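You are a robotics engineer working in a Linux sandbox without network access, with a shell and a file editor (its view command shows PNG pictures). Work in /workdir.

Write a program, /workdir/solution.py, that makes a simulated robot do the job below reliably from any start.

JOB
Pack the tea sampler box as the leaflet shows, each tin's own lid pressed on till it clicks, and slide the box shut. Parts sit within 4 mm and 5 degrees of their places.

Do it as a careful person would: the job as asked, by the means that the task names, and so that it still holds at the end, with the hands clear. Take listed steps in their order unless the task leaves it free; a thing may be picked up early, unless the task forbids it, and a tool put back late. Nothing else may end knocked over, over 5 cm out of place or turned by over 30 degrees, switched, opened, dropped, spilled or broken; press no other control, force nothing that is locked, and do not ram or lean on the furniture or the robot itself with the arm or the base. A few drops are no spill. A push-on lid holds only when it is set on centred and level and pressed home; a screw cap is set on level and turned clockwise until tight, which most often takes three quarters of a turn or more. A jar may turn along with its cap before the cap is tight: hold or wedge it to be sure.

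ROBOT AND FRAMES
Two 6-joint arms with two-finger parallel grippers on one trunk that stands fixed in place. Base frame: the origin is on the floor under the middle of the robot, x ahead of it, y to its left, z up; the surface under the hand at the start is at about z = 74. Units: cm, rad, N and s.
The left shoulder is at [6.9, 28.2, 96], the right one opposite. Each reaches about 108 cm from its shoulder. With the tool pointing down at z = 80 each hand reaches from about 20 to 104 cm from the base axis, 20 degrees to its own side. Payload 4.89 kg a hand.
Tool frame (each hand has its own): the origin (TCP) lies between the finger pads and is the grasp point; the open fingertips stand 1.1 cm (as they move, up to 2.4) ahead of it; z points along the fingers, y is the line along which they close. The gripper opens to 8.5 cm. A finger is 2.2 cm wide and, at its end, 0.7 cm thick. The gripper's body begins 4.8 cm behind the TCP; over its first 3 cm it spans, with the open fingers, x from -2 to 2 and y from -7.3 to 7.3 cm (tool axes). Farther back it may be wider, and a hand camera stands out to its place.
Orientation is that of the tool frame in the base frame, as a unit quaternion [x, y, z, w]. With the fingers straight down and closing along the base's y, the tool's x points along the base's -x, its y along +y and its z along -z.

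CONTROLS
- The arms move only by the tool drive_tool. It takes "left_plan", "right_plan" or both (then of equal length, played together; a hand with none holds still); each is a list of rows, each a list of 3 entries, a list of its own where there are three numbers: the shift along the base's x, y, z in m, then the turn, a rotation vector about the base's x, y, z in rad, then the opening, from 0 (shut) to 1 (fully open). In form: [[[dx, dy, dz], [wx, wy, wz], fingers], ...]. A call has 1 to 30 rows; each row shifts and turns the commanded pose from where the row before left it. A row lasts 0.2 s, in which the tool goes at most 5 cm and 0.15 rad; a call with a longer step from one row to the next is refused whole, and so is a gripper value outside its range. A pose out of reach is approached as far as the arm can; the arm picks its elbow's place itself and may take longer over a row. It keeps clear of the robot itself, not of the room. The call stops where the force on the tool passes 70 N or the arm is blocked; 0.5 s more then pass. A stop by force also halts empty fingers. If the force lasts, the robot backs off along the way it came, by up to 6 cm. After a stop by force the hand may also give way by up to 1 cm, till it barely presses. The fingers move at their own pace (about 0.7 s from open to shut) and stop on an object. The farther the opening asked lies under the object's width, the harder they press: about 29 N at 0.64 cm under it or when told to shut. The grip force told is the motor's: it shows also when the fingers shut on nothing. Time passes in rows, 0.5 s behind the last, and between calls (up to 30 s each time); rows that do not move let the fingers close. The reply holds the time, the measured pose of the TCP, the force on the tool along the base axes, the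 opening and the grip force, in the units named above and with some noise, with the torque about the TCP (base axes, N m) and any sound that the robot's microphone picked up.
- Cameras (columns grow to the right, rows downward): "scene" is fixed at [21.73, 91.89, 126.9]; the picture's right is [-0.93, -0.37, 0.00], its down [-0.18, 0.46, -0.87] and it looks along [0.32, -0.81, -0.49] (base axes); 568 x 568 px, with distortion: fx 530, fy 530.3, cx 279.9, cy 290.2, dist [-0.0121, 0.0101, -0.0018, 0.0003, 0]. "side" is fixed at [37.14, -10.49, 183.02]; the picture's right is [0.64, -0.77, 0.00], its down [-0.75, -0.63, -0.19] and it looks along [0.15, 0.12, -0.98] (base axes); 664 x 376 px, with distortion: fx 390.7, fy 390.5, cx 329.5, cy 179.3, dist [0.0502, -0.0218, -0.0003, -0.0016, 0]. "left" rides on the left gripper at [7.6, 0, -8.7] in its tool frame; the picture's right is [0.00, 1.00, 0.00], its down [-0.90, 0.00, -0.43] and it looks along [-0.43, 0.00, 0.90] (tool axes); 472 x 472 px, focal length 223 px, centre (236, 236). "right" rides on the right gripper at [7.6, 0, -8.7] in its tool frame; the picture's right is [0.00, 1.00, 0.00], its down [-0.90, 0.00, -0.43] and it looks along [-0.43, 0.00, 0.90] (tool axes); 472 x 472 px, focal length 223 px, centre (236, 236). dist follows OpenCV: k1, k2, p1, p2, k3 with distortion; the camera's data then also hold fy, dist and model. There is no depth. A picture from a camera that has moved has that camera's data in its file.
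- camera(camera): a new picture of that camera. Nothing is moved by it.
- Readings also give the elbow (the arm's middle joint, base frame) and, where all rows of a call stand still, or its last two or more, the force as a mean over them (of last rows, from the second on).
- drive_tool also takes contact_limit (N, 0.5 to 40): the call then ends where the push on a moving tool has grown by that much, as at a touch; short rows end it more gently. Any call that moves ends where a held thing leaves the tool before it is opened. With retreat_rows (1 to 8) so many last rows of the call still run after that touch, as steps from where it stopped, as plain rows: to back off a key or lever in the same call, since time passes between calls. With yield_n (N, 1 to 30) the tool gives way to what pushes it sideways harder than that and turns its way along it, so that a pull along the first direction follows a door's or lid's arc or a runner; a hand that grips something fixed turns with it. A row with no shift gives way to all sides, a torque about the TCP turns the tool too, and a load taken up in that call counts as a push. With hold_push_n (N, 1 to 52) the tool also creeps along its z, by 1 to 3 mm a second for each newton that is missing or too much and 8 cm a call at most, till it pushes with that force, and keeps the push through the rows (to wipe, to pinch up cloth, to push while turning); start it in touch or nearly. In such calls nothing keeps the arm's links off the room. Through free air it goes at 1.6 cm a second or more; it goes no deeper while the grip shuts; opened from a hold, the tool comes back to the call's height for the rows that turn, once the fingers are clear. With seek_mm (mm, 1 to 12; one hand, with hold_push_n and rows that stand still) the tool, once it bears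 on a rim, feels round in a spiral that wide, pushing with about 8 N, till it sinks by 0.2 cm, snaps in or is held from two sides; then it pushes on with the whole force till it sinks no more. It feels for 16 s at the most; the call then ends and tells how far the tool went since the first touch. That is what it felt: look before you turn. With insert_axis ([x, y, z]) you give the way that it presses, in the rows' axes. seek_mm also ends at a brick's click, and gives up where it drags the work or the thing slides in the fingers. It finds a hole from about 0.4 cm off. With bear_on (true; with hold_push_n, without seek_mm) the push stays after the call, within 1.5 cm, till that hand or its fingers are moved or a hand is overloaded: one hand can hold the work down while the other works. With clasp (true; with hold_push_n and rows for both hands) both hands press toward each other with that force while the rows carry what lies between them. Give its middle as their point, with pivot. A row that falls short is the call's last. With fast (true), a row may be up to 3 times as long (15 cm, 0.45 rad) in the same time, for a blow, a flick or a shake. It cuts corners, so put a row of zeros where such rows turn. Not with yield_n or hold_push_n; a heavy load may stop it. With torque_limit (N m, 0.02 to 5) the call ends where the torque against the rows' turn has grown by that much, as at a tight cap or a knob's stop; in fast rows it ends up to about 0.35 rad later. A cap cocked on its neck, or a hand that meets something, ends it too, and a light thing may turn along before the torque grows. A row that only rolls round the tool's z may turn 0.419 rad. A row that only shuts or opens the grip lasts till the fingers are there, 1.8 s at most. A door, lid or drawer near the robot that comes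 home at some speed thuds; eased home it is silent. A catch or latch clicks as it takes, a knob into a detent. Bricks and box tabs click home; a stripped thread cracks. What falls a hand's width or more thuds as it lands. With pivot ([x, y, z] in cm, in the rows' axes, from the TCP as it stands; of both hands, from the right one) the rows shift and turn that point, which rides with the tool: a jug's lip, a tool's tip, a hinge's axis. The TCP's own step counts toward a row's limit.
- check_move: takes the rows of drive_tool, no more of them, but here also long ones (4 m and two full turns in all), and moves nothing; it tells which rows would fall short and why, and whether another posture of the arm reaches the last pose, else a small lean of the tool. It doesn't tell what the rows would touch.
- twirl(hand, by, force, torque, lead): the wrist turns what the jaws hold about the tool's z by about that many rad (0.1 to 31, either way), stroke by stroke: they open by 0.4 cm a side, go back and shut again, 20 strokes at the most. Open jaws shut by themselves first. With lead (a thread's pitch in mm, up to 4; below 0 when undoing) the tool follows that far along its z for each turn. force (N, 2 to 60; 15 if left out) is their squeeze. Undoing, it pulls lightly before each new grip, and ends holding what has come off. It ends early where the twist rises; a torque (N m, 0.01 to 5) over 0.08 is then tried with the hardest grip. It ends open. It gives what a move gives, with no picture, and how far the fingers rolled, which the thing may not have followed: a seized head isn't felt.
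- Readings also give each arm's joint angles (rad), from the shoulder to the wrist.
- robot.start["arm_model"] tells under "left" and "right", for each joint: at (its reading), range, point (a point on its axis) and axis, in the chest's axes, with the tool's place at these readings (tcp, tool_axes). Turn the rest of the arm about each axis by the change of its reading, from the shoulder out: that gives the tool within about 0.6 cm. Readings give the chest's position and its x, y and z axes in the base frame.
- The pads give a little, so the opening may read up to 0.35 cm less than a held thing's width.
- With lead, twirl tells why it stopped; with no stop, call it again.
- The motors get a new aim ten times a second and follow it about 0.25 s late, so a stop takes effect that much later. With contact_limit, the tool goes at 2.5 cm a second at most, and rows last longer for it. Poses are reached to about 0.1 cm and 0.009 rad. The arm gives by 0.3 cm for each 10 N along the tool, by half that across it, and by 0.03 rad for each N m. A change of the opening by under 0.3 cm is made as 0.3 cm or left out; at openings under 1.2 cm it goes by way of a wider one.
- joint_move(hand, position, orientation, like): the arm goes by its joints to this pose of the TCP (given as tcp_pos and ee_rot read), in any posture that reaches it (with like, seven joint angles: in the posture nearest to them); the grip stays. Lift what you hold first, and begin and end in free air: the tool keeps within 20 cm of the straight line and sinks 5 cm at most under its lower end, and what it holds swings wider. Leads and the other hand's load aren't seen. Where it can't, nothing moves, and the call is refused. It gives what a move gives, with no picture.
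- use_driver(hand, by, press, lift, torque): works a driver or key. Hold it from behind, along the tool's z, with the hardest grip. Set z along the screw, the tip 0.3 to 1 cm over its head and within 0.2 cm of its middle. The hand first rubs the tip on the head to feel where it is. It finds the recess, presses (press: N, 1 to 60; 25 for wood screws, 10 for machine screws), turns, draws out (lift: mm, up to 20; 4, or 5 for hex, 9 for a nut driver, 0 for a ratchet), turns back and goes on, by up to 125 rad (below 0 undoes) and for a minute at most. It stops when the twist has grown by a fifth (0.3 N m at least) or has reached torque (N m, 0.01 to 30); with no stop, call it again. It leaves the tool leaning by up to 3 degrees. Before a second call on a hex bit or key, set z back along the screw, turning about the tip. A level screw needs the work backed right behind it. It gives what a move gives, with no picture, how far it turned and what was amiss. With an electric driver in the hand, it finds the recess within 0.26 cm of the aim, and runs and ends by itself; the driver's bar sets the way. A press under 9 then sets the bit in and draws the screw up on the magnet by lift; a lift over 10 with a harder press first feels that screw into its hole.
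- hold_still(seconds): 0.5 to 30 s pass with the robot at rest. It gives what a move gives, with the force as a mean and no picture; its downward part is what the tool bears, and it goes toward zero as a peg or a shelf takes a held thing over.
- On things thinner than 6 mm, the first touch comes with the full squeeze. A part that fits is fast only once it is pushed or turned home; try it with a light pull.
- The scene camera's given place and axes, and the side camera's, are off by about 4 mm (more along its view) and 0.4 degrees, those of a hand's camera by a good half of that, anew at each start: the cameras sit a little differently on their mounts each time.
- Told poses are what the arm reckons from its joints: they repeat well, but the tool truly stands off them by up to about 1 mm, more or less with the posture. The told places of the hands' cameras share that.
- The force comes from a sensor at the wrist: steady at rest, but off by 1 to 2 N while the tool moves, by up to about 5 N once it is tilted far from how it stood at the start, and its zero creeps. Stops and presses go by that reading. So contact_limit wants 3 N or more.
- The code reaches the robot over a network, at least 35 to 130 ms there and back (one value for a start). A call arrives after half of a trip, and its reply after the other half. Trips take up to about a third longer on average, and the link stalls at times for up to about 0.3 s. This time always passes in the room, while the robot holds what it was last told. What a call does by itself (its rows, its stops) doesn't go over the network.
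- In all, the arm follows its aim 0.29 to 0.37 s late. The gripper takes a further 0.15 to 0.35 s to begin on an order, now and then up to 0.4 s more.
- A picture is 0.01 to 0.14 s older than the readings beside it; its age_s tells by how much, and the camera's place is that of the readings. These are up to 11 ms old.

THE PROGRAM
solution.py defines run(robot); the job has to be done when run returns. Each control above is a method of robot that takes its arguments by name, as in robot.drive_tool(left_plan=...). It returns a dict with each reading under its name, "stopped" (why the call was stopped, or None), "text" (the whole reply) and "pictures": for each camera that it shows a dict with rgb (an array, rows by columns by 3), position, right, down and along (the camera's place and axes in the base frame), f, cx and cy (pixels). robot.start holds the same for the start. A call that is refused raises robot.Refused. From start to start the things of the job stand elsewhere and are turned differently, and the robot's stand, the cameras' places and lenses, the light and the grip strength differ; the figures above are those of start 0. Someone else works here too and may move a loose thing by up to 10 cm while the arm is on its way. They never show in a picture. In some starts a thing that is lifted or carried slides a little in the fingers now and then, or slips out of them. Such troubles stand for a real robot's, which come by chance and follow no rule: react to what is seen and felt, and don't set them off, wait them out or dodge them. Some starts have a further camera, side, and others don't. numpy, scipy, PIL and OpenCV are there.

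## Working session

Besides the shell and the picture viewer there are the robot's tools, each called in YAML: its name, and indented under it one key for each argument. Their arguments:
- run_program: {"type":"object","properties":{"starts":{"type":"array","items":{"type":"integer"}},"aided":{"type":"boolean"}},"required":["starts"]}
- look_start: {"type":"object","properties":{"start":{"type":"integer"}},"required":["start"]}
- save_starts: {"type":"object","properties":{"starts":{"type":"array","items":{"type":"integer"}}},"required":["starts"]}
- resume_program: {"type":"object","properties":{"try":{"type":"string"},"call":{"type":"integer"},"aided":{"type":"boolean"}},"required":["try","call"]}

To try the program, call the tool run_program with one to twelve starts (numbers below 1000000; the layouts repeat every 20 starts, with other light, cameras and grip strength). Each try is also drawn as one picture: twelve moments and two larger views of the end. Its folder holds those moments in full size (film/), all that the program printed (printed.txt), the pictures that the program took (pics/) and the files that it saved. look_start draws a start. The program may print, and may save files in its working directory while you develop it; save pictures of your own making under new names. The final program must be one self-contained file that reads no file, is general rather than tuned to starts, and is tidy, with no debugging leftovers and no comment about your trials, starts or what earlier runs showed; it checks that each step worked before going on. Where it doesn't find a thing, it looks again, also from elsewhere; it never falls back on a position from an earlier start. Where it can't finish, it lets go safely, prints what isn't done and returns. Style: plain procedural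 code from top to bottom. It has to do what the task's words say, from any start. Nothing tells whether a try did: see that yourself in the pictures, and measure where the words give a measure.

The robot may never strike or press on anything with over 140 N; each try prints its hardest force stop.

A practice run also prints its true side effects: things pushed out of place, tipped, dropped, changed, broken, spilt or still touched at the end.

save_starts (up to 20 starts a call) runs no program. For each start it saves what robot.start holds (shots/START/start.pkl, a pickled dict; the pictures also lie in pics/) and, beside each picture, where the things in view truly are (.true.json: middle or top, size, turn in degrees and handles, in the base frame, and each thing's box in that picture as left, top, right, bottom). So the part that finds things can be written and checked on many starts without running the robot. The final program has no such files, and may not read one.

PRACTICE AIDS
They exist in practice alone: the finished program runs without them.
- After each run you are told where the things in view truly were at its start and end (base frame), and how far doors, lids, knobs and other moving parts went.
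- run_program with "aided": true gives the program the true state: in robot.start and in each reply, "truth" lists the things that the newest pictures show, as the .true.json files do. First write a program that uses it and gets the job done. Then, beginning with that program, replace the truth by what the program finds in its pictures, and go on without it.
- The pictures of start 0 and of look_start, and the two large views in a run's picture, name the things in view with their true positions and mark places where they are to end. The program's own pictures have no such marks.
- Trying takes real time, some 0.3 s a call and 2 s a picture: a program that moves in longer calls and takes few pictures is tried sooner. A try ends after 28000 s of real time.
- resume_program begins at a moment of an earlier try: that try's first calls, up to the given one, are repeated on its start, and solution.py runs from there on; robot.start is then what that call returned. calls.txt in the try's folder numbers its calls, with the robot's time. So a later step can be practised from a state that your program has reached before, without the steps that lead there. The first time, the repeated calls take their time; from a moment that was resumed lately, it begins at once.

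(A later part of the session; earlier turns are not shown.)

run_program:
  starts: [20,22,23,25,26,27,28,29,30]
  aided: true

```text
start 20: the program ran to its end; ended at 56 s after 49 calls; force stops 0; side effects: none; picture: runs/005_start20/film.png
truly, at the start (base frame, cm): sampler box middle [62.8, 6.7, 77.1], turned -89.0 degrees; long divider middle [57.3, -24.5, 76.4], turned -92.0 degrees; short divider middle [45.3, -23.9, 76.4], turned -92.0 degrees; short divider middle [49.3, -24.1, 76.4], turned -92.0 degrees; short divider middle [53.3, -24.2, 76.4], turned -92.0 degrees; rooibos tin middle [66.4, 31.2, 75.9], turned -167.0 degrees; mint tin middle [58.8, 24.6, 75.9], turned 95.0 degrees; hibiscus tin middle [76.0, 7.2, 75.9], turned 117.0 degrees; blue pea tin middle [73.5, 23.3, 75.9], turned -38.0 degrees; fennel tin middle [58.8, 33.3, 75.9], turned -58.0 degrees; cacao tin middle [81.4, 33.3, 75.9], turned -127.0 degrees; caddy scoop middle [69.8, -12.2, 74.9], turned 135.0 degrees; sliding lid middle [44.1, 8.8, 74.9], turned -90.0 degrees; rooibos lid middle [76.7, 43.8, 74.6], turned 2.0 degrees; mint lid middle [41.2, 31.0, 74.6], turned 12.0 degrees; hibiscus lid middle [46.0, 50.3, 74.6], turned 15.0 degrees
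truly, at the end (base frame, cm): sampler box middle [62.8, 6.7, 77.1], turned -89.0 degrees; long divider middle [57.3, -24.5, 76.4], turned -92.0 degrees; short divider middle [45.3, -23.9, 76.4], turned -92.0 degrees; short divider middle [49.3, -24.1, 76.4], turned -92.0 degrees; short divider middle [53.3, -24.2, 76.4], turned -92.0 degrees; rooibos tin middle [66.4, 31.2, 75.9], turned -167.0 degrees; mint tin middle [58.8, 24.6, 75.9], turned 95.0 degrees; hibiscus tin middle [76.0, 7.2, 75.9], turned 117.0 degrees; blue pea tin middle [73.5, 23.3, 75.9], turned -38.0 degrees; fennel tin middle [58.8, 33.3, 75.9], turned -58.0 degrees; cacao tin middle [81.4, 33.3, 75.9], turned -127.0 degrees; caddy scoop middle [69.8, -12.2, 74.9], turned 135.0 degrees; sliding lid middle [44.1, 8.8, 74.9], turned -90.0 degrees; rooibos lid middle [76.7, 43.8, 74.6], turned 2.0 degrees; mint lid middle [41.2, 31.0, 74.6], turned 12.0 degrees; hibiscus lid middle [46.0, 50.3, 74.6], turned 15.0 degrees

start 22: the program ran to its end; ended at 57 s after 49 calls; force stops 0; side effects: none; picture: runs/005_start22/film.png
truly, at the start (base frame, cm): sampler box middle [62.1, -3.2, 77.1], turned -91.0 degrees; long divider middle [52.8, -33.6, 76.4], turned -100.0 degrees; short divider middle [41.0, -31.5, 76.4], turned -100.0 degrees; short divider middle [44.9, -32.2, 76.4], turned -100.0 degrees; short divider middle [48.9, -32.8, 76.4], turned -100.0 degrees; rooibos tin middle [63.0, 20.2, 75.9], turned -47.0 degrees; mint tin middle [73.7, 24.8, 75.9], turned 90.0 degrees; hibiscus tin middle [74.4, 4.9, 75.9], turned 38.0 degrees; blue pea tin middle [62.1, 30.2, 75.9], turned -59.0 degrees; fennel tin middle [82.1, 25.1, 75.9], turned -3.0 degrees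; cacao tin middle [46.1, 16.7, 75.9], turned 70.0 degrees; caddy scoop middle [63.9, -22.2, 74.9], turned 115.0 degrees; sliding lid middle [46.1, -7.4, 74.9], turned -83.0 degrees; rooibos lid middle [49.4, 28.5, 74.6], turned -80.0 degrees; mint lid middle [38.2, 16.7, 74.6], turned -111.0 degrees; hibiscus lid middle [38.7, 24.7, 74.6], turned 123.0 degrees
truly, at the end (base frame, cm): sampler box middle [62.1, -3.2, 77.1], turned -91.0 degrees; long divider middle [52.8, -33.6, 76.4], turned -100.0 degrees; short divider middle [41.0, -31.5, 76.4], turned -100.0 degrees; short divider middle [44.9, -32.2, 76.4], turned -100.0 degrees; short divider middle [48.9, -32.8, 76.4], turned -100.0 degrees; rooibos tin middle [63.0, 20.2, 75.9], turned -47.0 degrees; mint tin middle [73.7, 24.8, 75.9], turned 90.0 degrees; hibiscus tin middle [74.4, 4.9, 75.9], turned 38.0 degrees; blue pea tin middle [62.1, 30.2, 75.9], turned -59.0 degrees; fennel tin middle [82.1, 25.1, 75.9], turned -3.0 degrees; cacao tin middle [46.1, 16.7, 75.9], turned 70.0 degrees; caddy scoop middle [63.9, -22.2, 74.9], turned 115.0 degrees; sliding lid middle [46.1, -7.4, 74.9], turned -83.0 degrees; rooibos lid middle [49.4, 28.5, 74.6], turned -80.0 degrees; mint lid middle [38.2, 16.7, 74.6], turned -111.0 degrees; hibiscus lid middle [38.7, 24.7, 74.6], turned 123.0 degrees

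start 23: the program ran to its end; ended at 56 s after 49 calls; force stops 0; side effects: none; picture: runs/005_start23/film.png
truly, at the start (base frame, cm): sampler box middle [55.8, -9.6, 77.1], turned -88.0 degrees; long divider middle [50.2, -41.7, 76.4], turned -106.0 degrees; short divider middle [38.7, -38.3, 76.4], turned -106.0 degrees; short divider middle [42.6, -39.4, 76.4], turned -106.0 degrees; short divider middle [46.4, -40.5, 76.4], turned -106.0 degrees; rooibos tin middle [41.6, 40.3, 75.9], turned 97.0 degrees; mint tin middle [54.5, 27.0, 75.9], turned -78.0 degrees; hibiscus tin middle [61.7, 13.5, 75.9], turned -80.0 degrees; blue pea tin middle [57.1, 41.0, 75.9], turned -57.0 degrees; fennel tin middle [68.3, -4.9, 75.9], turned -20.0 degrees; cacao tin middle [69.9, 6.9, 75.9], turned -33.0 degrees; caddy scoop middle [67.9, -39.4, 74.9], turned 31.0 degrees; sliding lid middle [38.4, -8.3, 74.9], turned -87.0 degrees; rooibos lid middle [46.0, 29.4, 74.6], turned -136.0 degrees; mint lid middle [36.1, 11.1, 74.6], turned 160.0 degrees; hibiscus lid middle [53.6, 7.5, 74.6], turned 33.0 degrees
truly, at the end (base frame, cm): sampler box middle [55.8, -9.6, 77.1], turned -88.0 degrees; long divider middle [50.2, -41.7, 76.4], turned -106.0 degrees; short divider middle [38.7, -38.3, 76.4], turned -106.0 degrees; short divider middle [42.6, -39.4, 76.4], turned -106.0 degrees; short divider middle [46.4, -40.5, 76.4], turned -106.0 degrees; rooibos tin middle [41.6, 40.3, 75.9], turned 97.0 degrees; mint tin middle [54.5, 27.0, 75.9], turned -78.0 degrees; hibiscus tin middle [61.7, 13.5, 75.9], turned -80.0 degrees; blue pea tin middle [57.1, 41.0, 75.9], turned -57.0 degrees; fennel tin middle [68.3, -4.9, 75.9], turned -20.0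 degrees; cacao tin middle [69.9, 6.9, 75.9], turned -33.0 degrees; caddy scoop middle [67.9, -39.4, 74.9], turned 31.0 degrees; sliding lid middle [38.4, -8.3, 74.9], turned -87.0 degrees; rooibos lid middle [46.0, 29.4, 74.6], turned -136.0 degrees; mint lid middle [36.1, 11.1, 74.6], turned 160.0 degrees; hibiscus lid middle [53.6, 7.5, 74.6], turned 33.0 degrees

start 25: the program ran to its end; ended at 54 s after 49 calls; force stops 0; side effects: none; picture: runs/005_start25/film.png
truly, at the start (base frame, cm): sampler box middle [65.7, -8.0, 77.1], turned -89.0 degrees; long divider middle [57.4, -32.4, 76.4], turned -99.0 degrees; short divider middle [45.5, -30.4, 76.4], turned -99.0 degrees; short divider middle [49.5, -31.0, 76.4], turned -99.0 degrees; short divider middle [53.4, -31.7, 76.4], turned -99.0 degrees; rooibos tin middle [62.1, 23.5, 75.9], turned 134.0 degrees; mint tin middle [70.3, 39.2, 75.9], turned 7.0 degrees; hibiscus tin middle [63.7, 10.7, 75.9], turned -4.0 degrees; blue pea tin middle [51.5, 26.1, 75.9], turned -130.0 degrees; fennel tin middle [49.5, 17.3, 75.9], turned 47.0 degrees; cacao tin middle [92.9, 20.5, 75.9], turned -25.0 degrees; caddy scoop middle [78.3, -27.2, 74.9], turned -10.0 degrees; sliding lid middle [49.5, -8.8, 74.9], turned -81.0 degrees; rooibos lid middle [72.0, 26.4, 74.6], turned -153.0 degrees; mint lid middle [49.6, 8.7, 74.6], turned -28.0 degrees; hibiscus lid middle [59.0, 43.9, 74.6], turned 150.0 degrees
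truly, at the end (base frame, cm): sampler box middle [65.7, -8.0, 77.1], turned -89.0 degrees; long divider middle [57.4, -32.4, 76.4], turned -99.0 degrees; short divider middle [45.5, -30.4, 76.4], turned -99.0 degrees; short divider middle [49.5, -31.0, 76.4], turned -99.0 degrees; short divider middle [53.4, -31.7, 76.4], turned -99.0 degrees; rooibos tin middle [62.1, 23.5, 75.9], turned 134.0 degrees; mint tin middle [70.3, 39.2, 75.9], turned 7.0 degrees; hibiscus tin middle [63.7, 10.7, 75.9], turned -4.0 degrees; blue pea tin middle [51.5, 26.1, 75.9], turned -130.0 degrees; fennel tin middle [49.5, 17.3, 75.9], turned 47.0 degrees; cacao tin middle [92.9, 20.5, 75.9], turned -25.0 degrees; caddy scoop middle [78.3, -27.2, 74.9], turned -10.0 degrees; sliding lid middle [49.5, -8.8, 74.9], turned -81.0 degrees; rooibos lid middle [72.0, 26.4, 74.6], turned -153.0 degrees; mint lid middle [49.6, 8.7, 74.6], turned -28.0 degrees; hibiscus lid middle [59.0, 43.9, 74.6], turned 150.0 degrees

start 26: the program ran to its end; ended at 59 s after 49 calls; force stops 0; side effects: none; picture: runs/005_start26/film.png
truly, at the start (base frame, cm): sampler box middle [77.2, 4.7, 77.1], turned -91.0 degrees; long divider middle [65.8, -26.3, 76.4], turned -89.0 degrees; short divider middle [53.8, -26.4, 76.4], turned -89.0 degrees; short divider middle [57.8, -26.3, 76.4], turned -89.0 degrees; short divider middle [61.8, -26.3, 76.4], turned -89.0 degrees; rooibos tin middle [93.3, 48.7, 75.9], turned -110.0 degrees; mint tin middle [76.4, 32.7, 75.9], turned -173.0 degrees; hibiscus tin middle [49.4, 26.9, 75.9], turned -83.0 degrees; blue pea tin middle [67.7, 54.6, 75.9], turned 50.0 degrees; fennel tin middle [83.7, 38.0, 75.9], turned 20.0 degrees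; cacao tin middle [60.8, 27.9, 75.9], turned 170.0 degrees; caddy scoop middle [77.0, -17.8, 74.9], turned -19.0 degrees; sliding lid middle [55.3, 0.7, 74.9], turned 80.0 degrees; rooibos lid middle [51.4, 35.3, 74.6], turned -106.0 degrees; mint lid middle [66.9, 41.9, 74.6], turned -151.0 degrees; hibiscus lid middle [58.5, 49.2, 74.6], turned 99.0 degrees
truly, at the end (base frame, cm): sampler box middle [77.2, 4.7, 77.1], turned -91.0 degrees; long divider middle [65.8, -26.3, 76.4], turned -89.0 degrees; short divider middle [53.8, -26.4, 76.4], turned -89.0 degrees; short divider middle [57.8, -26.3, 76.4], turned -89.0 degrees; short divider middle [61.8, -26.3, 76.4], turned -89.0 degrees; rooibos tin middle [93.3, 48.7, 75.9], turned -110.0 degrees; mint tin middle [76.4, 32.7, 75.9], turned -173.0 degrees; hibiscus tin middle [49.4, 26.9, 75.9], turned -83.0 degrees; blue pea tin middle [67.7, 54.6, 75.9], turned 50.0 degrees; fennel tin middle [83.7, 38.0, 75.9], turned 20.0 degrees; cacao tin middle [60.8, 27.9, 75.9], turned 170.0 degrees; caddy scoop middle [77.0, -17.8, 74.9], turned -19.0 degrees; sliding lid middle [55.3, 0.7, 74.9], turned 80.0 degrees; rooibos lid middle [51.4, 35.3, 74.6], turned -106.0 degrees; mint lid middle [66.9, 41.9, 74.6], turned -151.0 degrees; hibiscus lid middle [58.5, 49.2, 74.6], turned 99.0 degrees

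start 27: the program ran to its end; ended at 56 s after 49 calls; force stops 0; side effects: none; picture: runs/005_start27/film.png
truly, at the start (base frame, cm): sampler box middle [57.0, 0.2, 77.1], turned -73.0 degrees; long divider middle [43.4, -23.1, 76.4], turned -88.0 degrees; short divider middle [31.4, -23.4, 76.4], turned -88.0 degrees; short divider middle [35.4, -23.3, 76.4], turned -88.0 degrees; short divider middle [39.4, -23.2, 76.4], turned -88.0 degrees; rooibos tin middle [57.2, 23.9, 75.9], turned 67.0 degrees; mint tin middle [70.5, 19.8, 75.9], turned -165.0 degrees; hibiscus tin middle [33.4, 22.8, 75.9], turned 88.0 degrees; blue pea tin middle [49.2, 33.3, 75.9], turned -150.0 degrees; fennel tin middle [45.1, 22.2, 75.9], turned 9.0 degrees; cacao tin middle [64.1, 33.8, 75.9], turned 12.0 degrees; caddy scoop middle [61.0, -20.9, 74.9], turned -123.0 degrees; sliding lid middle [35.7, 5.4, 74.9], turned -104.0 degrees; rooibos lid middle [45.4, 45.9, 74.6], turned -100.0 degrees; mint lid middle [29.6, 37.4, 74.6], turned -15.0 degrees; hibiscus lid middle [33.4, 29.4, 74.6], turned -96.0 degrees
truly, at the end (base frame, cm): sampler box middle [57.0, 0.2, 77.1], turned -73.0 degrees; long divider middle [43.4, -23.1, 76.4], turned -88.0 degrees; short divider middle [31.4, -23.4, 76.4], turned -88.0 degrees; short divider middle [35.4, -23.3, 76.4], turned -88.0 degrees; short divider middle [39.4, -23.2, 76.4], turned -88.0 degrees; rooibos tin middle [57.2, 23.9, 75.9], turned 67.0 degrees; mint tin middle [70.5, 19.8, 75.9], turned -165.0 degrees; hibiscus tin middle [33.4, 22.8, 75.9], turned 88.0 degrees; blue pea tin middle [49.2, 33.3, 75.9], turned -150.0 degrees; fennel tin middle [45.1, 22.2, 75.9], turned 9.0 degrees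; cacao tin middle [64.1, 33.8, 75.9], turned 12.0 degrees; caddy scoop middle [61.0, -20.9, 74.9], turned -123.0 degrees; sliding lid middle [35.7, 5.4, 74.9], turned -104.0 degrees; rooibos lid middle [45.4, 45.9, 74.6], turned -100.0 degrees; mint lid middle [29.6, 37.4, 74.6], turned -15.0 degrees; hibiscus lid middle [33.4, 29.4, 74.6], turned -96.0 degrees

start 28: the program ran to its end; ended at 60 s after 49 calls; force stops 0; side effects: none; picture: runs/005_start28/film.png
truly, at the start (base frame, cm): sampler box middle [61.9, -10.9, 77.1], turned 72.0 degrees; long divider middle [47.9, -32.1, 76.4], turned -95.0 degrees; short divider middle [35.9, -31.1, 76.4], turned -95.0 degrees; short divider middle [39.9, -31.4, 76.4], turned -95.0 degrees; short divider middle [43.9, -31.7, 76.4], turned -95.0 degrees; rooibos tin middle [34.1, 24.5, 75.9], turned -138.0 degrees; mint tin middle [77.3, 27.0, 75.9], turned 78.0 degrees; hibiscus tin middle [67.6, 21.8, 75.9], turned 34.0 degrees; blue pea tin middle [64.5, 8.4, 75.9], turned 160.0 degrees; fennel tin middle [58.1, 16.0, 75.9], turned -87.0 degrees; cacao tin middle [49.0, 38.3, 75.9], turned -65.0 degrees; caddy scoop middle [60.2, -28.0, 74.9], turned 85.0 degrees; sliding lid middle [40.9, -5.3, 74.9], turned -85.0 degrees; rooibos lid middle [69.4, 33.3, 74.6], turned -94.0 degrees; mint lid middle [58.6, 33.1, 74.6], turned -87.0 degrees; hibiscus lid middle [39.1, 40.1, 74.6], turned -133.0 degrees
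truly, at the end (base frame, cm): sampler box middle [61.9, -10.9, 77.1], turned 72.0 degrees; long divider middle [47.9, -32.1, 76.4], turned -95.0 degrees; short divider middle [35.9, -31.1, 76.4], turned -95.0 degrees; short divider middle [39.9, -31.4, 76.4], turned -95.0 degrees; short divider middle [43.9, -31.7, 76.4], turned -95.0 degrees; rooibos tin middle [34.1, 24.5, 75.9], turned -138.0 degrees; mint tin middle [77.3, 27.0, 75.9], turned 78.0 degrees; hibiscus tin middle [67.6, 21.8, 75.9], turned 34.0 degrees; blue pea tin middle [64.5, 8.4, 75.9], turned 160.0 degrees; fennel tin middle [58.1, 16.0, 75.9], turned -87.0 degrees; cacao tin middle [49.0, 38.3, 75.9], turned -65.0 degrees; caddy scoop middle [60.2, -28.0, 74.9], turned 85.0 degrees; sliding lid middle [40.9, -5.3, 74.9], turned -85.0 degrees; rooibos lid middle [69.4, 33.3, 74.6], turned -94.0 degrees; mint lid middle [58.6, 33.1, 74.6], turned -87.0 degrees; hibiscus lid middle [39.1, 40.1, 74.6], turned -133.0 degrees

start 29: the program ran to its end; ended at 58 s after 49 calls; force stops 0; side effects: none; picture: runs/005_start29/film.png
truly, at the start (base frame, cm): sampler box middle [73.2, 6.8, 77.1], turned -94.0 degrees; long divider middle [61.3, -21.7, 76.4], turned -55.0 degrees; short divider middle [51.5, -28.5, 76.4], turned -55.0 degrees; short divider middle [54.8, -26.2, 76.4], turned -55.0 degrees; short divider middle [58.0, -23.9, 76.4], turned -55.0 degrees; rooibos tin middle [56.8, 54.7, 75.9], turned 166.0 degrees; mint tin middle [70.2, 41.5, 75.9], turned 99.0 degrees; hibiscus tin middle [87.8, 38.8, 75.9], turned -84.0 degrees; blue pea tin middle [53.2, 41.8, 75.9], turned 38.0 degrees; fennel tin middle [90.5, 28.5, 75.9], turned -176.0 degrees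; cacao tin middle [62.8, 24.6, 75.9], turned 91.0 degrees; caddy scoop middle [77.0, -13.7, 74.9], turned -141.0 degrees; sliding lid middle [55.4, 4.5, 74.9], turned -100.0 degrees; rooibos lid middle [68.2, 50.1, 74.6], turned 2.0 degrees; mint lid middle [53.8, 25.6, 74.6], turned 85.0 degrees; hibiscus lid middle [52.6, 33.5, 74.6], turned -88.0 degrees
truly, at the end (base frame, cm): sampler box middle [73.2, 6.8, 77.1], turned -94.0 degrees; long divider middle [61.3, -21.7, 76.4], turned -55.0 degrees; short divider middle [51.5, -28.5, 76.4], turned -55.0 degrees; short divider middle [54.8, -26.2, 76.4], turned -55.0 degrees; short divider middle [58.0, -23.9, 76.4], turned -55.0 degrees; rooibos tin middle [56.8, 54.7, 75.9], turned 166.0 degrees; mint tin middle [70.2, 41.5, 75.9], turned 99.0 degrees; hibiscus tin middle [87.8, 38.8, 75.9], turned -84.0 degrees; blue pea tin middle [53.2, 41.8, 75.9], turned 38.0 degrees; fennel tin middle [90.5, 28.5, 75.9], turned -176.0 degrees; cacao tin middle [62.8, 24.6, 75.9], turned 91.0 degrees; caddy scoop middle [77.0, -13.7, 74.9], turned -141.0 degrees; sliding lid middle [55.4, 4.5, 74.9], turned -100.0 degrees; rooibos lid middle [68.2, 50.1, 74.6], turned 2.0 degrees; mint lid middle [53.8, 25.6, 74.6], turned 85.0 degrees; hibiscus lid middle [52.6, 33.5, 74.6], turned -88.0 degrees

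start 30: the program ran to its end; ended at 56 s after 49 calls; force stops 0; side effects: none; picture: runs/005_start30/film.png
truly, at the start (base frame, cm): sampler box middle [61.7, 3.1, 77.1], turned 88.0 degrees; long divider middle [60.6, -21.4, 76.4], turned -106.0 degrees; short divider middle [49.1, -18.0, 76.4], turned -106.0 degrees; short divider middle [52.9, -19.1, 76.4], turned -106.0 degrees; short divider middle [56.8, -20.2, 76.4], turned -106.0 degrees; rooibos tin middle [64.1, 41.8, 75.9], turned 73.0 degrees; mint tin middle [75.2, 27.0, 75.9], turned 165.0 degrees; hibiscus tin middle [76.4, 35.0, 75.9], turned -151.0 degrees; blue pea tin middle [76.0, 8.1, 75.9], turned -87.0 degrees; fennel tin middle [59.6, 51.8, 75.9], turned 138.0 degrees; cacao tin middle [72.3, 43.2, 75.9], turned -110.0 degrees; caddy scoop middle [44.4, -33.4, 74.9], turned -52.0 degrees; sliding lid middle [45.4, 4.0, 74.9], turned -90.0 degrees; rooibos lid middle [58.5, 21.7, 74.6], turned 53.0 degrees; mint lid middle [46.2, 22.6, 74.6], turned 93.0 degrees; hibiscus lid middle [52.5, 30.5, 74.6], turned 166.0 degrees
truly, at the end (base frame, cm): sampler box middle [61.7, 3.1, 77.1], turned 88.0 degrees; long divider middle [60.6, -21.4, 76.4], turned -106.0 degrees; short divider middle [49.1, -18.0, 76.4], turned -106.0 degrees; short divider middle [52.9, -19.1, 76.4], turned -106.0 degrees; short divider middle [56.8, -20.2, 76.4], turned -106.0 degrees; rooibos tin middle [64.1, 41.8, 75.9], turned 73.0 degrees; mint tin middle [75.2, 27.0, 75.9], turned 165.0 degrees; hibiscus tin middle [76.4, 35.0, 75.9], turned -151.0 degrees; blue pea tin middle [76.0, 8.1, 75.9], turned -87.0 degrees; fennel tin middle [59.6, 51.8, 75.9], turned 138.0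 degrees; cacao tin middle [72.3, 43.2, 75.9], turned -110.0 degrees; caddy scoop middle [44.4, -33.4, 74.9], turned -52.0 degrees; sliding lid middle [45.4, 4.0, 74.9], turned -90.0 degrees; rooibos lid middle [58.5, 21.7, 74.6], turned 53.0 degrees; mint lid middle [46.2, 22.6, 74.6], turned 93.0 degrees; hibiscus lid middle [52.5, 30.5, 74.6], turned 166.0 degrees
```

run_program:
  starts: [31,32,33,34,35,36,37,38,39]
  aided: true

```text
start 31: the program ran to its end; ended at 60 s after 49 calls; force stops 0; side effects: none; picture: runs/006_start31/film.png
truly, at the start (base frame, cm): sampler box middle [61.8, -6.8, 77.1], turned -88.0 degrees; long divider middle [54.4, -36.4, 76.4], turned -64.0 degrees; short divider middle [43.6, -41.6, 76.4], turned -64.0 degrees; short divider middle [47.2, -39.8, 76.4], turned -64.0 degrees; short divider middle [50.8, -38.1, 76.4], turned -64.0 degrees; rooibos tin middle [73.0, 6.2, 75.9], turned -162.0 degrees; mint tin middle [63.3, 9.9, 75.9], turned -34.0 degrees; hibiscus tin middle [77.6, 29.5, 75.9], turned -57.0 degrees; blue pea tin middle [58.8, 25.1, 75.9], turned -143.0 degrees; fennel tin middle [82.3, 17.2, 75.9], turned 146.0 degrees; cacao tin middle [67.2, 38.9, 75.9], turned 144.0 degrees; caddy scoop middle [65.9, -26.6, 74.9], turned 100.0 degrees; sliding lid middle [43.4, -14.5, 74.9], turned -88.0 degrees; rooibos lid middle [54.2, 34.0, 74.6], turned 136.0 degrees; mint lid middle [41.5, 37.6, 74.6], turned 149.0 degrees; hibiscus lid middle [37.8, 11.7, 74.6], turned -124.0 degrees
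truly, at the end (base frame, cm): sampler box middle [61.8, -6.8, 77.1], turned -88.0 degrees; long divider middle [54.4, -36.4, 76.4], turned -64.0 degrees; short divider middle [43.6, -41.6, 76.4], turned -64.0 degrees; short divider middle [47.2, -39.8, 76.4], turned -64.0 degrees; short divider middle [50.8, -38.1, 76.4], turned -64.0 degrees; rooibos tin middle [73.0, 6.2, 75.9], turned -162.0 degrees; mint tin middle [63.3, 9.9, 75.9], turned -34.0 degrees; hibiscus tin middle [77.6, 29.5, 75.9], turned -57.0 degrees; blue pea tin middle [58.8, 25.1, 75.9], turned -143.0 degrees; fennel tin middle [82.3, 17.2, 75.9], turned 146.0 degrees; cacao tin middle [67.2, 38.9, 75.9], turned 144.0 degrees; caddy scoop middle [65.9, -26.6, 74.9], turned 100.0 degrees; sliding lid middle [43.4, -14.5, 74.9], turned -88.0 degrees; rooibos lid middle [54.2, 34.0, 74.6], turned 136.0 degrees; mint lid middle [41.5, 37.6, 74.6], turned 149.0 degrees; hibiscus lid middle [37.8, 11.7, 74.6], turned -124.0 degrees

start 32: the program ran to its end; ended at 60 s after 49 calls; force stops 0; side effects: none; picture: runs/006_start32/film.png
truly, at the start (base frame, cm): sampler box middle [61.4, 1.6, 77.1], turned -81.0 degrees; long divider middle [55.5, -33.1, 76.4], turned -89.0 degrees; short divider middle [43.5, -33.2, 76.4], turned -89.0 degrees; short divider middle [47.5, -33.2, 76.4], turned -89.0 degrees; short divider middle [51.5, -33.1, 76.4], turned -89.0 degrees; rooibos tin middle [55.1, 31.1, 75.9], turned -16.0 degrees; mint tin middle [83.1, 25.0, 75.9], turned -95.0 degrees; hibiscus tin middle [75.5, 11.0, 75.9], turned -105.0 degrees; blue pea tin middle [65.3, 21.5, 75.9], turned 73.0 degrees; fennel tin middle [53.3, 22.3, 75.9], turned 177.0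 degrees; cacao tin middle [65.8, 31.1, 75.9], turned -125.0 degrees; caddy scoop middle [66.4, -25.5, 74.9], turned -23.0 degrees; sliding lid middle [44.6, -11.4, 74.9], turned -85.0 degrees; rooibos lid middle [50.5, 40.4, 74.6], turned 118.0 degrees; mint lid middle [46.2, 9.1, 74.6], turned -109.0 degrees; hibiscus lid middle [40.6, 36.8, 74.6], turned 177.0 degrees
truly, at the end (base frame, cm): sampler box middle [61.4, 1.6, 77.1], turned -81.0 degrees; long divider middle [55.5, -33.1, 76.4], turned -89.0 degrees; short divider middle [43.5, -33.2, 76.4], turned -89.0 degrees; short divider middle [47.5, -33.2, 76.4], turned -89.0 degrees; short divider middle [51.5, -33.1, 76.4], turned -89.0 degrees; rooibos tin middle [55.1, 31.1, 75.9], turned -16.0 degrees; mint tin middle [83.1, 25.0, 75.9], turned -95.0 degrees; hibiscus tin middle [75.5, 11.0, 75.9], turned -105.0 degrees; blue pea tin middle [65.3, 21.5, 75.9], turned 73.0 degrees; fennel tin middle [53.3, 22.3, 75.9], turned 177.0 degrees; cacao tin middle [65.8, 31.1, 75.9], turned -125.0 degrees; caddy scoop middle [66.4, -25.5, 74.9], turned -23.0 degrees; sliding lid middle [44.6, -11.4, 74.9], turned -85.0 degrees; rooibos lid middle [50.5, 40.4, 74.6], turned 118.0 degrees; mint lid middle [46.2, 9.1, 74.6], turned -109.0 degrees; hibiscus lid middle [40.6, 36.8, 74.6], turned 177.0 degrees

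start 33: the program ran to its end; ended at 61 s after 49 calls; force stops 0; side effects: none; picture: runs/006_start33/film.png
truly, at the start (base frame, cm): sampler box middle [70.5, 5.3, 77.1], turned -92.0 degrees; long divider middle [65.5, -26.2, 76.4], turned -89.0 degrees; short divider middle [53.5, -26.4, 76.4], turned -89.0 degrees; short divider middle [57.5, -26.3, 76.4], turned -89.0 degrees; short divider middle [61.5, -26.2, 76.4], turned -89.0 degrees; rooibos tin middle [70.1, 27.4, 75.9], turned -174.0 degrees; mint tin middle [85.1, 48.7, 75.9], turned -145.0 degrees; hibiscus tin middle [84.0, 36.1, 75.9], turned -70.0 degrees; blue pea tin middle [66.1, 37.7, 75.9], turned -96.0 degrees; fennel tin middle [81.6, 9.8, 75.9], turned -79.0 degrees; cacao tin middle [51.0, 30.7, 75.9], turned -64.0 degrees; caddy scoop middle [81.1, -18.6, 74.9], turned 69.0 degrees; sliding lid middle [53.2, 1.4, 74.9], turned -89.0 degrees; rooibos lid middle [74.8, 36.2, 74.6], turned 69.0 degrees; mint lid middle [59.4, 22.3, 74.6], turned -154.0 degrees; hibiscus lid middle [55.0, 44.7, 74.6], turned 50.0 degrees
truly, at the end (base frame, cm): sampler box middle [70.5, 5.3, 77.1], turned -92.0 degrees; long divider middle [65.5, -26.2, 76.4], turned -89.0 degrees; short divider middle [53.5, -26.4, 76.4], turned -89.0 degrees; short divider middle [57.5, -26.3, 76.4], turned -89.0 degrees; short divider middle [61.5, -26.2, 76.4], turned -89.0 degrees; rooibos tin middle [70.1, 27.4, 75.9], turned -174.0 degrees; mint tin middle [85.1, 48.7, 75.9], turned -145.0 degrees; hibiscus tin middle [84.0, 36.1, 75.9], turned -70.0 degrees; blue pea tin middle [66.1, 37.7, 75.9], turned -96.0 degrees; fennel tin middle [81.6, 9.8, 75.9], turned -79.0 degrees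; cacao tin middle [51.0, 30.7, 75.9], turned -64.0 degrees; caddy scoop middle [81.1, -18.6, 74.9], turned 69.0 degrees; sliding lid middle [53.2, 1.4, 74.9], turned -89.0 degrees; rooibos lid middle [74.8, 36.2, 74.6], turned 69.0 degrees; mint lid middle [59.4, 22.3, 74.6], turned -154.0 degrees; hibiscus lid middle [55.0, 44.7, 74.6], turned 50.0 degrees

start 34: the program ran to its end; ended at 58 s after 49 calls; force stops 0; side effects: none; picture: runs/006_start34/film.png
truly, at the start (base frame, cm): sampler box middle [61.6, -10.9, 77.1], turned -85.0 degrees; long divider middle [55.0, -39.0, 76.4], turned -81.0 degrees; short divider middle [43.2, -40.9, 76.4], turned -81.0 degrees; short divider middle [47.1, -40.3, 76.4], turned -81.0 degrees; short divider middle [51.1, -39.6, 76.4], turned -81.0 degrees; rooibos tin middle [70.2, 10.7, 75.9], turned 72.0 degrees; mint tin middle [49.7, 19.4, 75.9], turned 9.0 degrees; hibiscus tin middle [51.7, 6.4, 75.9], turned 111.0 degrees; blue pea tin middle [66.7, 33.0, 75.9], turned -137.0 degrees; fennel tin middle [48.2, 28.5, 75.9], turned -6.0 degrees; cacao tin middle [61.3, 9.4, 75.9], turned -162.0 degrees; caddy scoop middle [56.4, -26.7, 74.9], turned -87.0 degrees; sliding lid middle [45.6, -10.0, 74.9], turned 88.0 degrees; rooibos lid middle [47.0, 39.6, 74.6], turned -73.0 degrees; mint lid middle [43.6, 7.5, 74.6], turned -90.0 degrees; hibiscus lid middle [41.0, 20.4, 74.6], turned 128.0 degrees
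truly, at the end (base frame, cm): sampler box middle [61.6, -10.9, 77.1], turned -85.0 degrees; long divider middle [55.0, -39.0, 76.4], turned -81.0 degrees; short divider middle [43.2, -40.9, 76.4], turned -81.0 degrees; short divider middle [47.1, -40.3, 76.4], turned -81.0 degrees; short divider middle [51.1, -39.6, 76.4], turned -81.0 degrees; rooibos tin middle [70.2, 10.7, 75.9], turned 72.0 degrees; mint tin middle [49.7, 19.4, 75.9], turned 9.0 degrees; hibiscus tin middle [51.7, 6.4, 75.9], turned 111.0 degrees; blue pea tin middle [66.7, 33.0, 75.9], turned -137.0 degrees; fennel tin middle [48.2, 28.5, 75.9], turned -6.0 degrees; cacao tin middle [61.3, 9.4, 75.9], turned -162.0 degrees; caddy scoop middle [56.4, -26.7, 74.9], turned -87.0 degrees; sliding lid middle [45.6, -10.0, 74.9], turned 88.0 degrees; rooibos lid middle [47.0, 39.6, 74.6], turned -73.0 degrees; mint lid middle [43.6, 7.5, 74.6], turned -90.0 degrees; hibiscus lid middle [41.0, 20.4, 74.6], turned 128.0 degrees

start 35: the program ran to its end; ended at 60 s after 49 calls; force stops 0; side effects: none; picture: runs/006_start35/film.png
truly, at the start (base frame, cm): sampler box middle [65.0, -12.0, 77.1], turned -86.0 degrees; long divider middle [63.6, -42.5, 76.4], turned -105.0 degrees; short divider middle [52.0, -39.4, 76.4], turned -105.0 degrees; short divider middle [55.9, -40.4, 76.4], turned -105.0 degrees; short divider middle [59.8, -41.4, 76.4], turned -105.0 degrees; rooibos tin middle [78.4, 13.8, 75.9], turned -129.0 degrees; mint tin middle [58.7, 14.5, 75.9], turned -112.0 degrees; hibiscus tin middle [70.0, 11.3, 75.9], turned -112.0 degrees; blue pea tin middle [66.5, 26.1, 75.9], turned 99.0 degrees; fennel tin middle [84.6, 24.3, 75.9], turned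 -127.0 degrees; cacao tin middle [79.8, -0.5, 75.9], turned -59.0 degrees; caddy scoop middle [70.7, -33.0, 74.9], turned 14.0 degrees; sliding lid middle [49.2, -15.3, 74.9], turned 87.0 degrees; rooibos lid middle [57.6, 29.0, 74.6], turned 83.0 degrees; mint lid middle [51.9, 4.6, 74.6], turned -57.0 degrees; hibiscus lid middle [50.2, 19.2, 74.6], turned 65.0 degrees
truly, at the end (base frame, cm): sampler box middle [65.0, -12.0, 77.1], turned -86.0 degrees; long divider middle [63.6, -42.5, 76.4], turned -105.0 degrees; short divider middle [52.0, -39.4, 76.4], turned -105.0 degrees; short divider middle [55.9, -40.4, 76.4], turned -105.0 degrees; short divider middle [59.8, -41.4, 76.4], turned -105.0 degrees; rooibos tin middle [78.4, 13.8, 75.9], turned -129.0 degrees; mint tin middle [58.7, 14.5, 75.9], turned -112.0 degrees; hibiscus tin middle [70.0, 11.3, 75.9], turned -112.0 degrees; blue pea tin middle [66.5, 26.1, 75.9], turned 99.0 degrees; fennel tin middle [84.6, 24.3, 75.9], turned -127.0 degrees; cacao tin middle [79.8, -0.5, 75.9], turned -59.0 degrees; caddy scoop middle [70.7, -33.0, 74.9], turned 14.0 degrees; sliding lid middle [49.2, -15.3, 74.9], turned 87.0 degrees; rooibos lid middle [57.6, 29.0, 74.6], turned 83.0 degrees; mint lid middle [51.9, 4.6, 74.6], turned -57.0 degrees; hibiscus lid middle [50.2, 19.2, 74.6], turned 65.0 degrees

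start 36: the program ran to its end; ended at 59 s after 49 calls; force stops 0; side effects: none; picture: runs/006_start36/film.png
truly, at the start (base frame, cm): sampler box middle [60.1, 3.7, 77.1], turned -90.0 degrees; long divider middle [52.2, -22.7, 76.4], turned -81.0 degrees; short divider middle [40.4, -24.5, 76.4], turned -81.0 degrees; short divider middle [44.3, -23.9, 76.4], turned -81.0 degrees; short divider middle [48.3, -23.2, 76.4], turned -81.0 degrees; rooibos tin middle [62.7, 34.6, 75.9], turned -51.0 degrees; mint tin middle [77.1, 34.2, 75.9], turned -53.0 degrees; hibiscus tin middle [76.4, 43.9, 75.9], turned -64.0 degrees; blue pea tin middle [53.5, 44.6, 75.9], turned -91.0 degrees; fennel tin middle [57.9, 52.5, 75.9], turned -119.0 degrees; cacao tin middle [62.7, 26.2, 75.9], turned -73.0 degrees; caddy scoop middle [63.6, -20.6, 74.9], turned 113.0 degrees; sliding lid middle [42.0, 5.0, 74.9], turned -90.0 degrees; rooibos lid middle [49.2, 51.3, 74.6], turned 175.0 degrees; mint lid middle [41.3, 23.2, 74.6], turned -6.0 degrees; hibiscus lid middle [40.4, 40.8, 74.6], turned -160.0 degrees
truly, at the end (base frame, cm): sampler box middle [60.1, 3.7, 77.1], turned -90.0 degrees; long divider middle [52.2, -22.7, 76.4], turned -81.0 degrees; short divider middle [40.4, -24.5, 76.4], turned -81.0 degrees; short divider middle [44.3, -23.9, 76.4], turned -81.0 degrees; short divider middle [48.3, -23.2, 76.4], turned -81.0 degrees; rooibos tin middle [62.7, 34.6, 75.9], turned -51.0 degrees; mint tin middle [77.1, 34.2, 75.9], turned -53.0 degrees; hibiscus tin middle [76.4, 43.9, 75.9], turned -64.0 degrees; blue pea tin middle [53.5, 44.6, 75.9], turned -91.0 degrees; fennel tin middle [57.9, 52.5, 75.9], turned -119.0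 degrees; cacao tin middle [62.7, 26.2, 75.9], turned -73.0 degrees; caddy scoop middle [63.6, -20.6, 74.9], turned 113.0 degrees; sliding lid middle [42.0, 5.0, 74.9], turned -90.0 degrees; rooibos lid middle [49.2, 51.3, 74.6], turned 175.0 degrees; mint lid middle [41.3, 23.2, 74.6], turned -6.0 degrees; hibiscus lid middle [40.4, 40.8, 74.6], turned -160.0 degrees

start 37: the program ran to its end; ended at 59 s after 49 calls; force stops 0; side effects: none; picture: runs/006_start37/film.png
truly, at the start (base frame, cm): sampler box middle [61.4, 5.9, 77.1], turned -89.0 degrees; long divider middle [47.8, -31.9, 76.4], turned -95.0 degrees; short divider middle [35.9, -30.7, 76.4], turned -95.0 degrees; short divider middle [39.9, -31.1, 76.4], turned -95.0 degrees; short divider middle [43.8, -31.4, 76.4], turned -95.0 degrees; rooibos tin middle [45.8, 42.7, 75.9], turned 165.0 degrees; mint tin middle [36.9, 30.7, 75.9], turned 37.0 degrees; hibiscus tin middle [66.7, 45.8, 75.9], turned 147.0 degrees; blue pea tin middle [54.5, 32.7, 75.9], turned -110.0 degrees; fennel tin middle [55.4, 24.8, 75.9], turned 175.0 degrees; cacao tin middle [47.3, 24.8, 75.9], turned 54.0 degrees; caddy scoop middle [48.9, -18.7, 74.9], turned -74.0 degrees; sliding lid middle [39.4, 3.5, 74.9], turned -23.0 degrees; rooibos lid middle [57.3, 44.0, 74.6], turned 107.0 degrees; mint lid middle [37.0, 21.9, 74.6], turned 109.0 degrees; hibiscus lid middle [30.0, 50.7, 74.6], turned 79.0 degrees
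truly, at the end (base frame, cm): sampler box middle [61.4, 5.9, 77.1], turned -89.0 degrees; long divider middle [47.8, -31.9, 76.4], turned -95.0 degrees; short divider middle [35.9, -30.7, 76.4], turned -95.0 degrees; short divider middle [39.9, -31.1, 76.4], turned -95.0 degrees; short divider middle [43.8, -31.4, 76.4], turned -95.0 degrees; rooibos tin middle [45.8, 42.7, 75.9], turned 165.0 degrees; mint tin middle [36.9, 30.7, 75.9], turned 37.0 degrees; hibiscus tin middle [66.7, 45.8, 75.9], turned 147.0 degrees; blue pea tin middle [54.5, 32.7, 75.9], turned -110.0 degrees; fennel tin middle [55.4, 24.8, 75.9], turned 175.0 degrees; cacao tin middle [47.3, 24.8, 75.9], turned 54.0 degrees; caddy scoop middle [48.9, -18.7, 74.9], turned -74.0 degrees; sliding lid middle [39.4, 3.5, 74.9], turned -23.0 degrees; rooibos lid middle [57.3, 44.0, 74.6], turned 107.0 degrees; mint lid middle [37.0, 21.9, 74.6], turned 109.0 degrees; hibiscus lid middle [30.0, 50.7, 74.6], turned 79.0 degrees

start 38: the program ran to its end; ended at 56 s after 49 calls; force stops 0; side effects: none; picture: runs/006_start38/film.png
truly, at the start (base frame, cm): sampler box middle [57.3, -5.9, 77.1], turned 91.0 degrees; long divider middle [49.4, -35.5, 76.4], turned -90.0 degrees; short divider middle [37.4, -35.4, 76.4], turned -90.0 degrees; short divider middle [41.4, -35.4, 76.4], turned -90.0 degrees; short divider middle [45.4, -35.4, 76.4], turned -90.0 degrees; rooibos tin middle [49.5, 19.6, 75.9], turned -74.0 degrees; mint tin middle [83.7, 20.5, 75.9], turned 1.0 degrees; hibiscus tin middle [52.9, 38.5, 75.9], turned -84.0 degrees; blue pea tin middle [69.6, 4.5, 75.9], turned 114.0 degrees; fennel tin middle [37.4, 16.6, 75.9], turned -173.0 degrees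; cacao tin middle [61.3, 18.0, 75.9], turned 163.0 degrees; caddy scoop middle [63.7, -26.3, 74.9], turned 81.0 degrees; sliding lid middle [39.5, -13.9, 74.9], turned 83.0 degrees; rooibos lid middle [54.5, 10.6, 74.6], turned -103.0 degrees; mint lid middle [35.5, 3.0, 74.6], turned -169.0 degrees; hibiscus lid middle [60.2, 28.5, 74.6], turned -106.0 degrees
truly, at the end (base frame, cm): sampler box middle [57.3, -5.9, 77.1], turned 91.0 degrees; long divider middle [49.4, -35.5, 76.4], turned -90.0 degrees; short divider middle [37.4, -35.4, 76.4], turned -90.0 degrees; short divider middle [41.4, -35.4, 76.4], turned -90.0 degrees; short divider middle [45.4, -35.4, 76.4], turned -90.0 degrees; rooibos tin middle [49.5, 19.6, 75.9], turned -74.0 degrees; mint tin middle [83.7, 20.5, 75.9], turned 1.0 degrees; hibiscus tin middle [52.9, 38.5, 75.9], turned -84.0 degrees; blue pea tin middle [69.6, 4.5, 75.9], turned 114.0 degrees; fennel tin middle [37.4, 16.6, 75.9], turned -173.0 degrees; cacao tin middle [61.3, 18.0, 75.9], turned 163.0 degrees; caddy scoop middle [63.7, -26.3, 74.9], turned 81.0 degrees; sliding lid middle [39.5, -13.9, 74.9], turned 83.0 degrees; rooibos lid middle [54.5, 10.6, 74.6], turned -103.0 degrees; mint lid middle [35.5, 3.0, 74.6], turned -169.0 degrees; hibiscus lid middle [60.2, 28.5, 74.6], turned -106.0 degrees

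start 39: the program ran to its end; ended at 58 s after 49 calls; force stops 0; side effects: none; picture: runs/006_start39/film.png
truly, at the start (base frame, cm): sampler box middle [67.3, 0.5, 77.1], turned -83.0 degrees; long divider middle [59.5, -27.4, 76.4], turned -115.0 degrees; short divider middle [48.7, -22.1, 76.4], turned -115.0 degrees; short divider middle [52.3, -23.9, 76.4], turned -115.0 degrees; short divider middle [55.9, -25.6, 76.4], turned -115.0 degrees; rooibos tin middle [67.0, 27.3, 75.9], turned 12.0 degrees; mint tin middle [57.6, 28.5, 75.9], turned 58.0 degrees; hibiscus tin middle [54.0, 50.9, 75.9], turned -13.0 degrees; blue pea tin middle [69.1, 34.3, 75.9], turned -100.0 degrees; fennel tin middle [85.0, 21.1, 75.9], turned 57.0 degrees; cacao tin middle [48.4, 18.9, 75.9], turned -12.0 degrees; caddy scoop middle [70.8, -29.4, 74.9], turned -144.0 degrees; sliding lid middle [46.1, 0.1, 74.9], turned -97.0 degrees; rooibos lid middle [40.9, 45.2, 74.6], turned -68.0 degrees; mint lid middle [57.6, 40.2, 74.6], turned 113.0 degrees; hibiscus lid middle [45.5, 26.5, 74.6], turned 58.0 degrees
truly, at the end (base frame, cm): sampler box middle [67.3, 0.5, 77.1], turned -83.0 degrees; long divider middle [59.5, -27.4, 76.4], turned -115.0 degrees; short divider middle [48.7, -22.1, 76.4], turned -115.0 degrees; short divider middle [52.3, -23.9, 76.4], turned -115.0 degrees; short divider middle [55.9, -25.6, 76.4], turned -115.0 degrees; rooibos tin middle [67.0, 27.3, 75.9], turned 12.0 degrees; mint tin middle [57.6, 28.5, 75.9], turned 58.0 degrees; hibiscus tin middle [54.0, 50.9, 75.9], turned -13.0 degrees; blue pea tin middle [69.1, 34.3, 75.9], turned -100.0 degrees; fennel tin middle [85.0, 21.1, 75.9], turned 57.0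 degrees; cacao tin middle [48.4, 18.9, 75.9], turned -12.0 degrees; caddy scoop middle [70.8, -29.4, 74.9], turned -144.0 degrees; sliding lid middle [46.1, 0.1, 74.9], turned -97.0 degrees; rooibos lid middle [40.9, 45.2, 74.6], turned -68.0 degrees; mint lid middle [57.6, 40.2, 74.6], turned 113.0 degrees; hibiscus lid middle [45.5, 26.5, 74.6], turned 58.0 degrees
```

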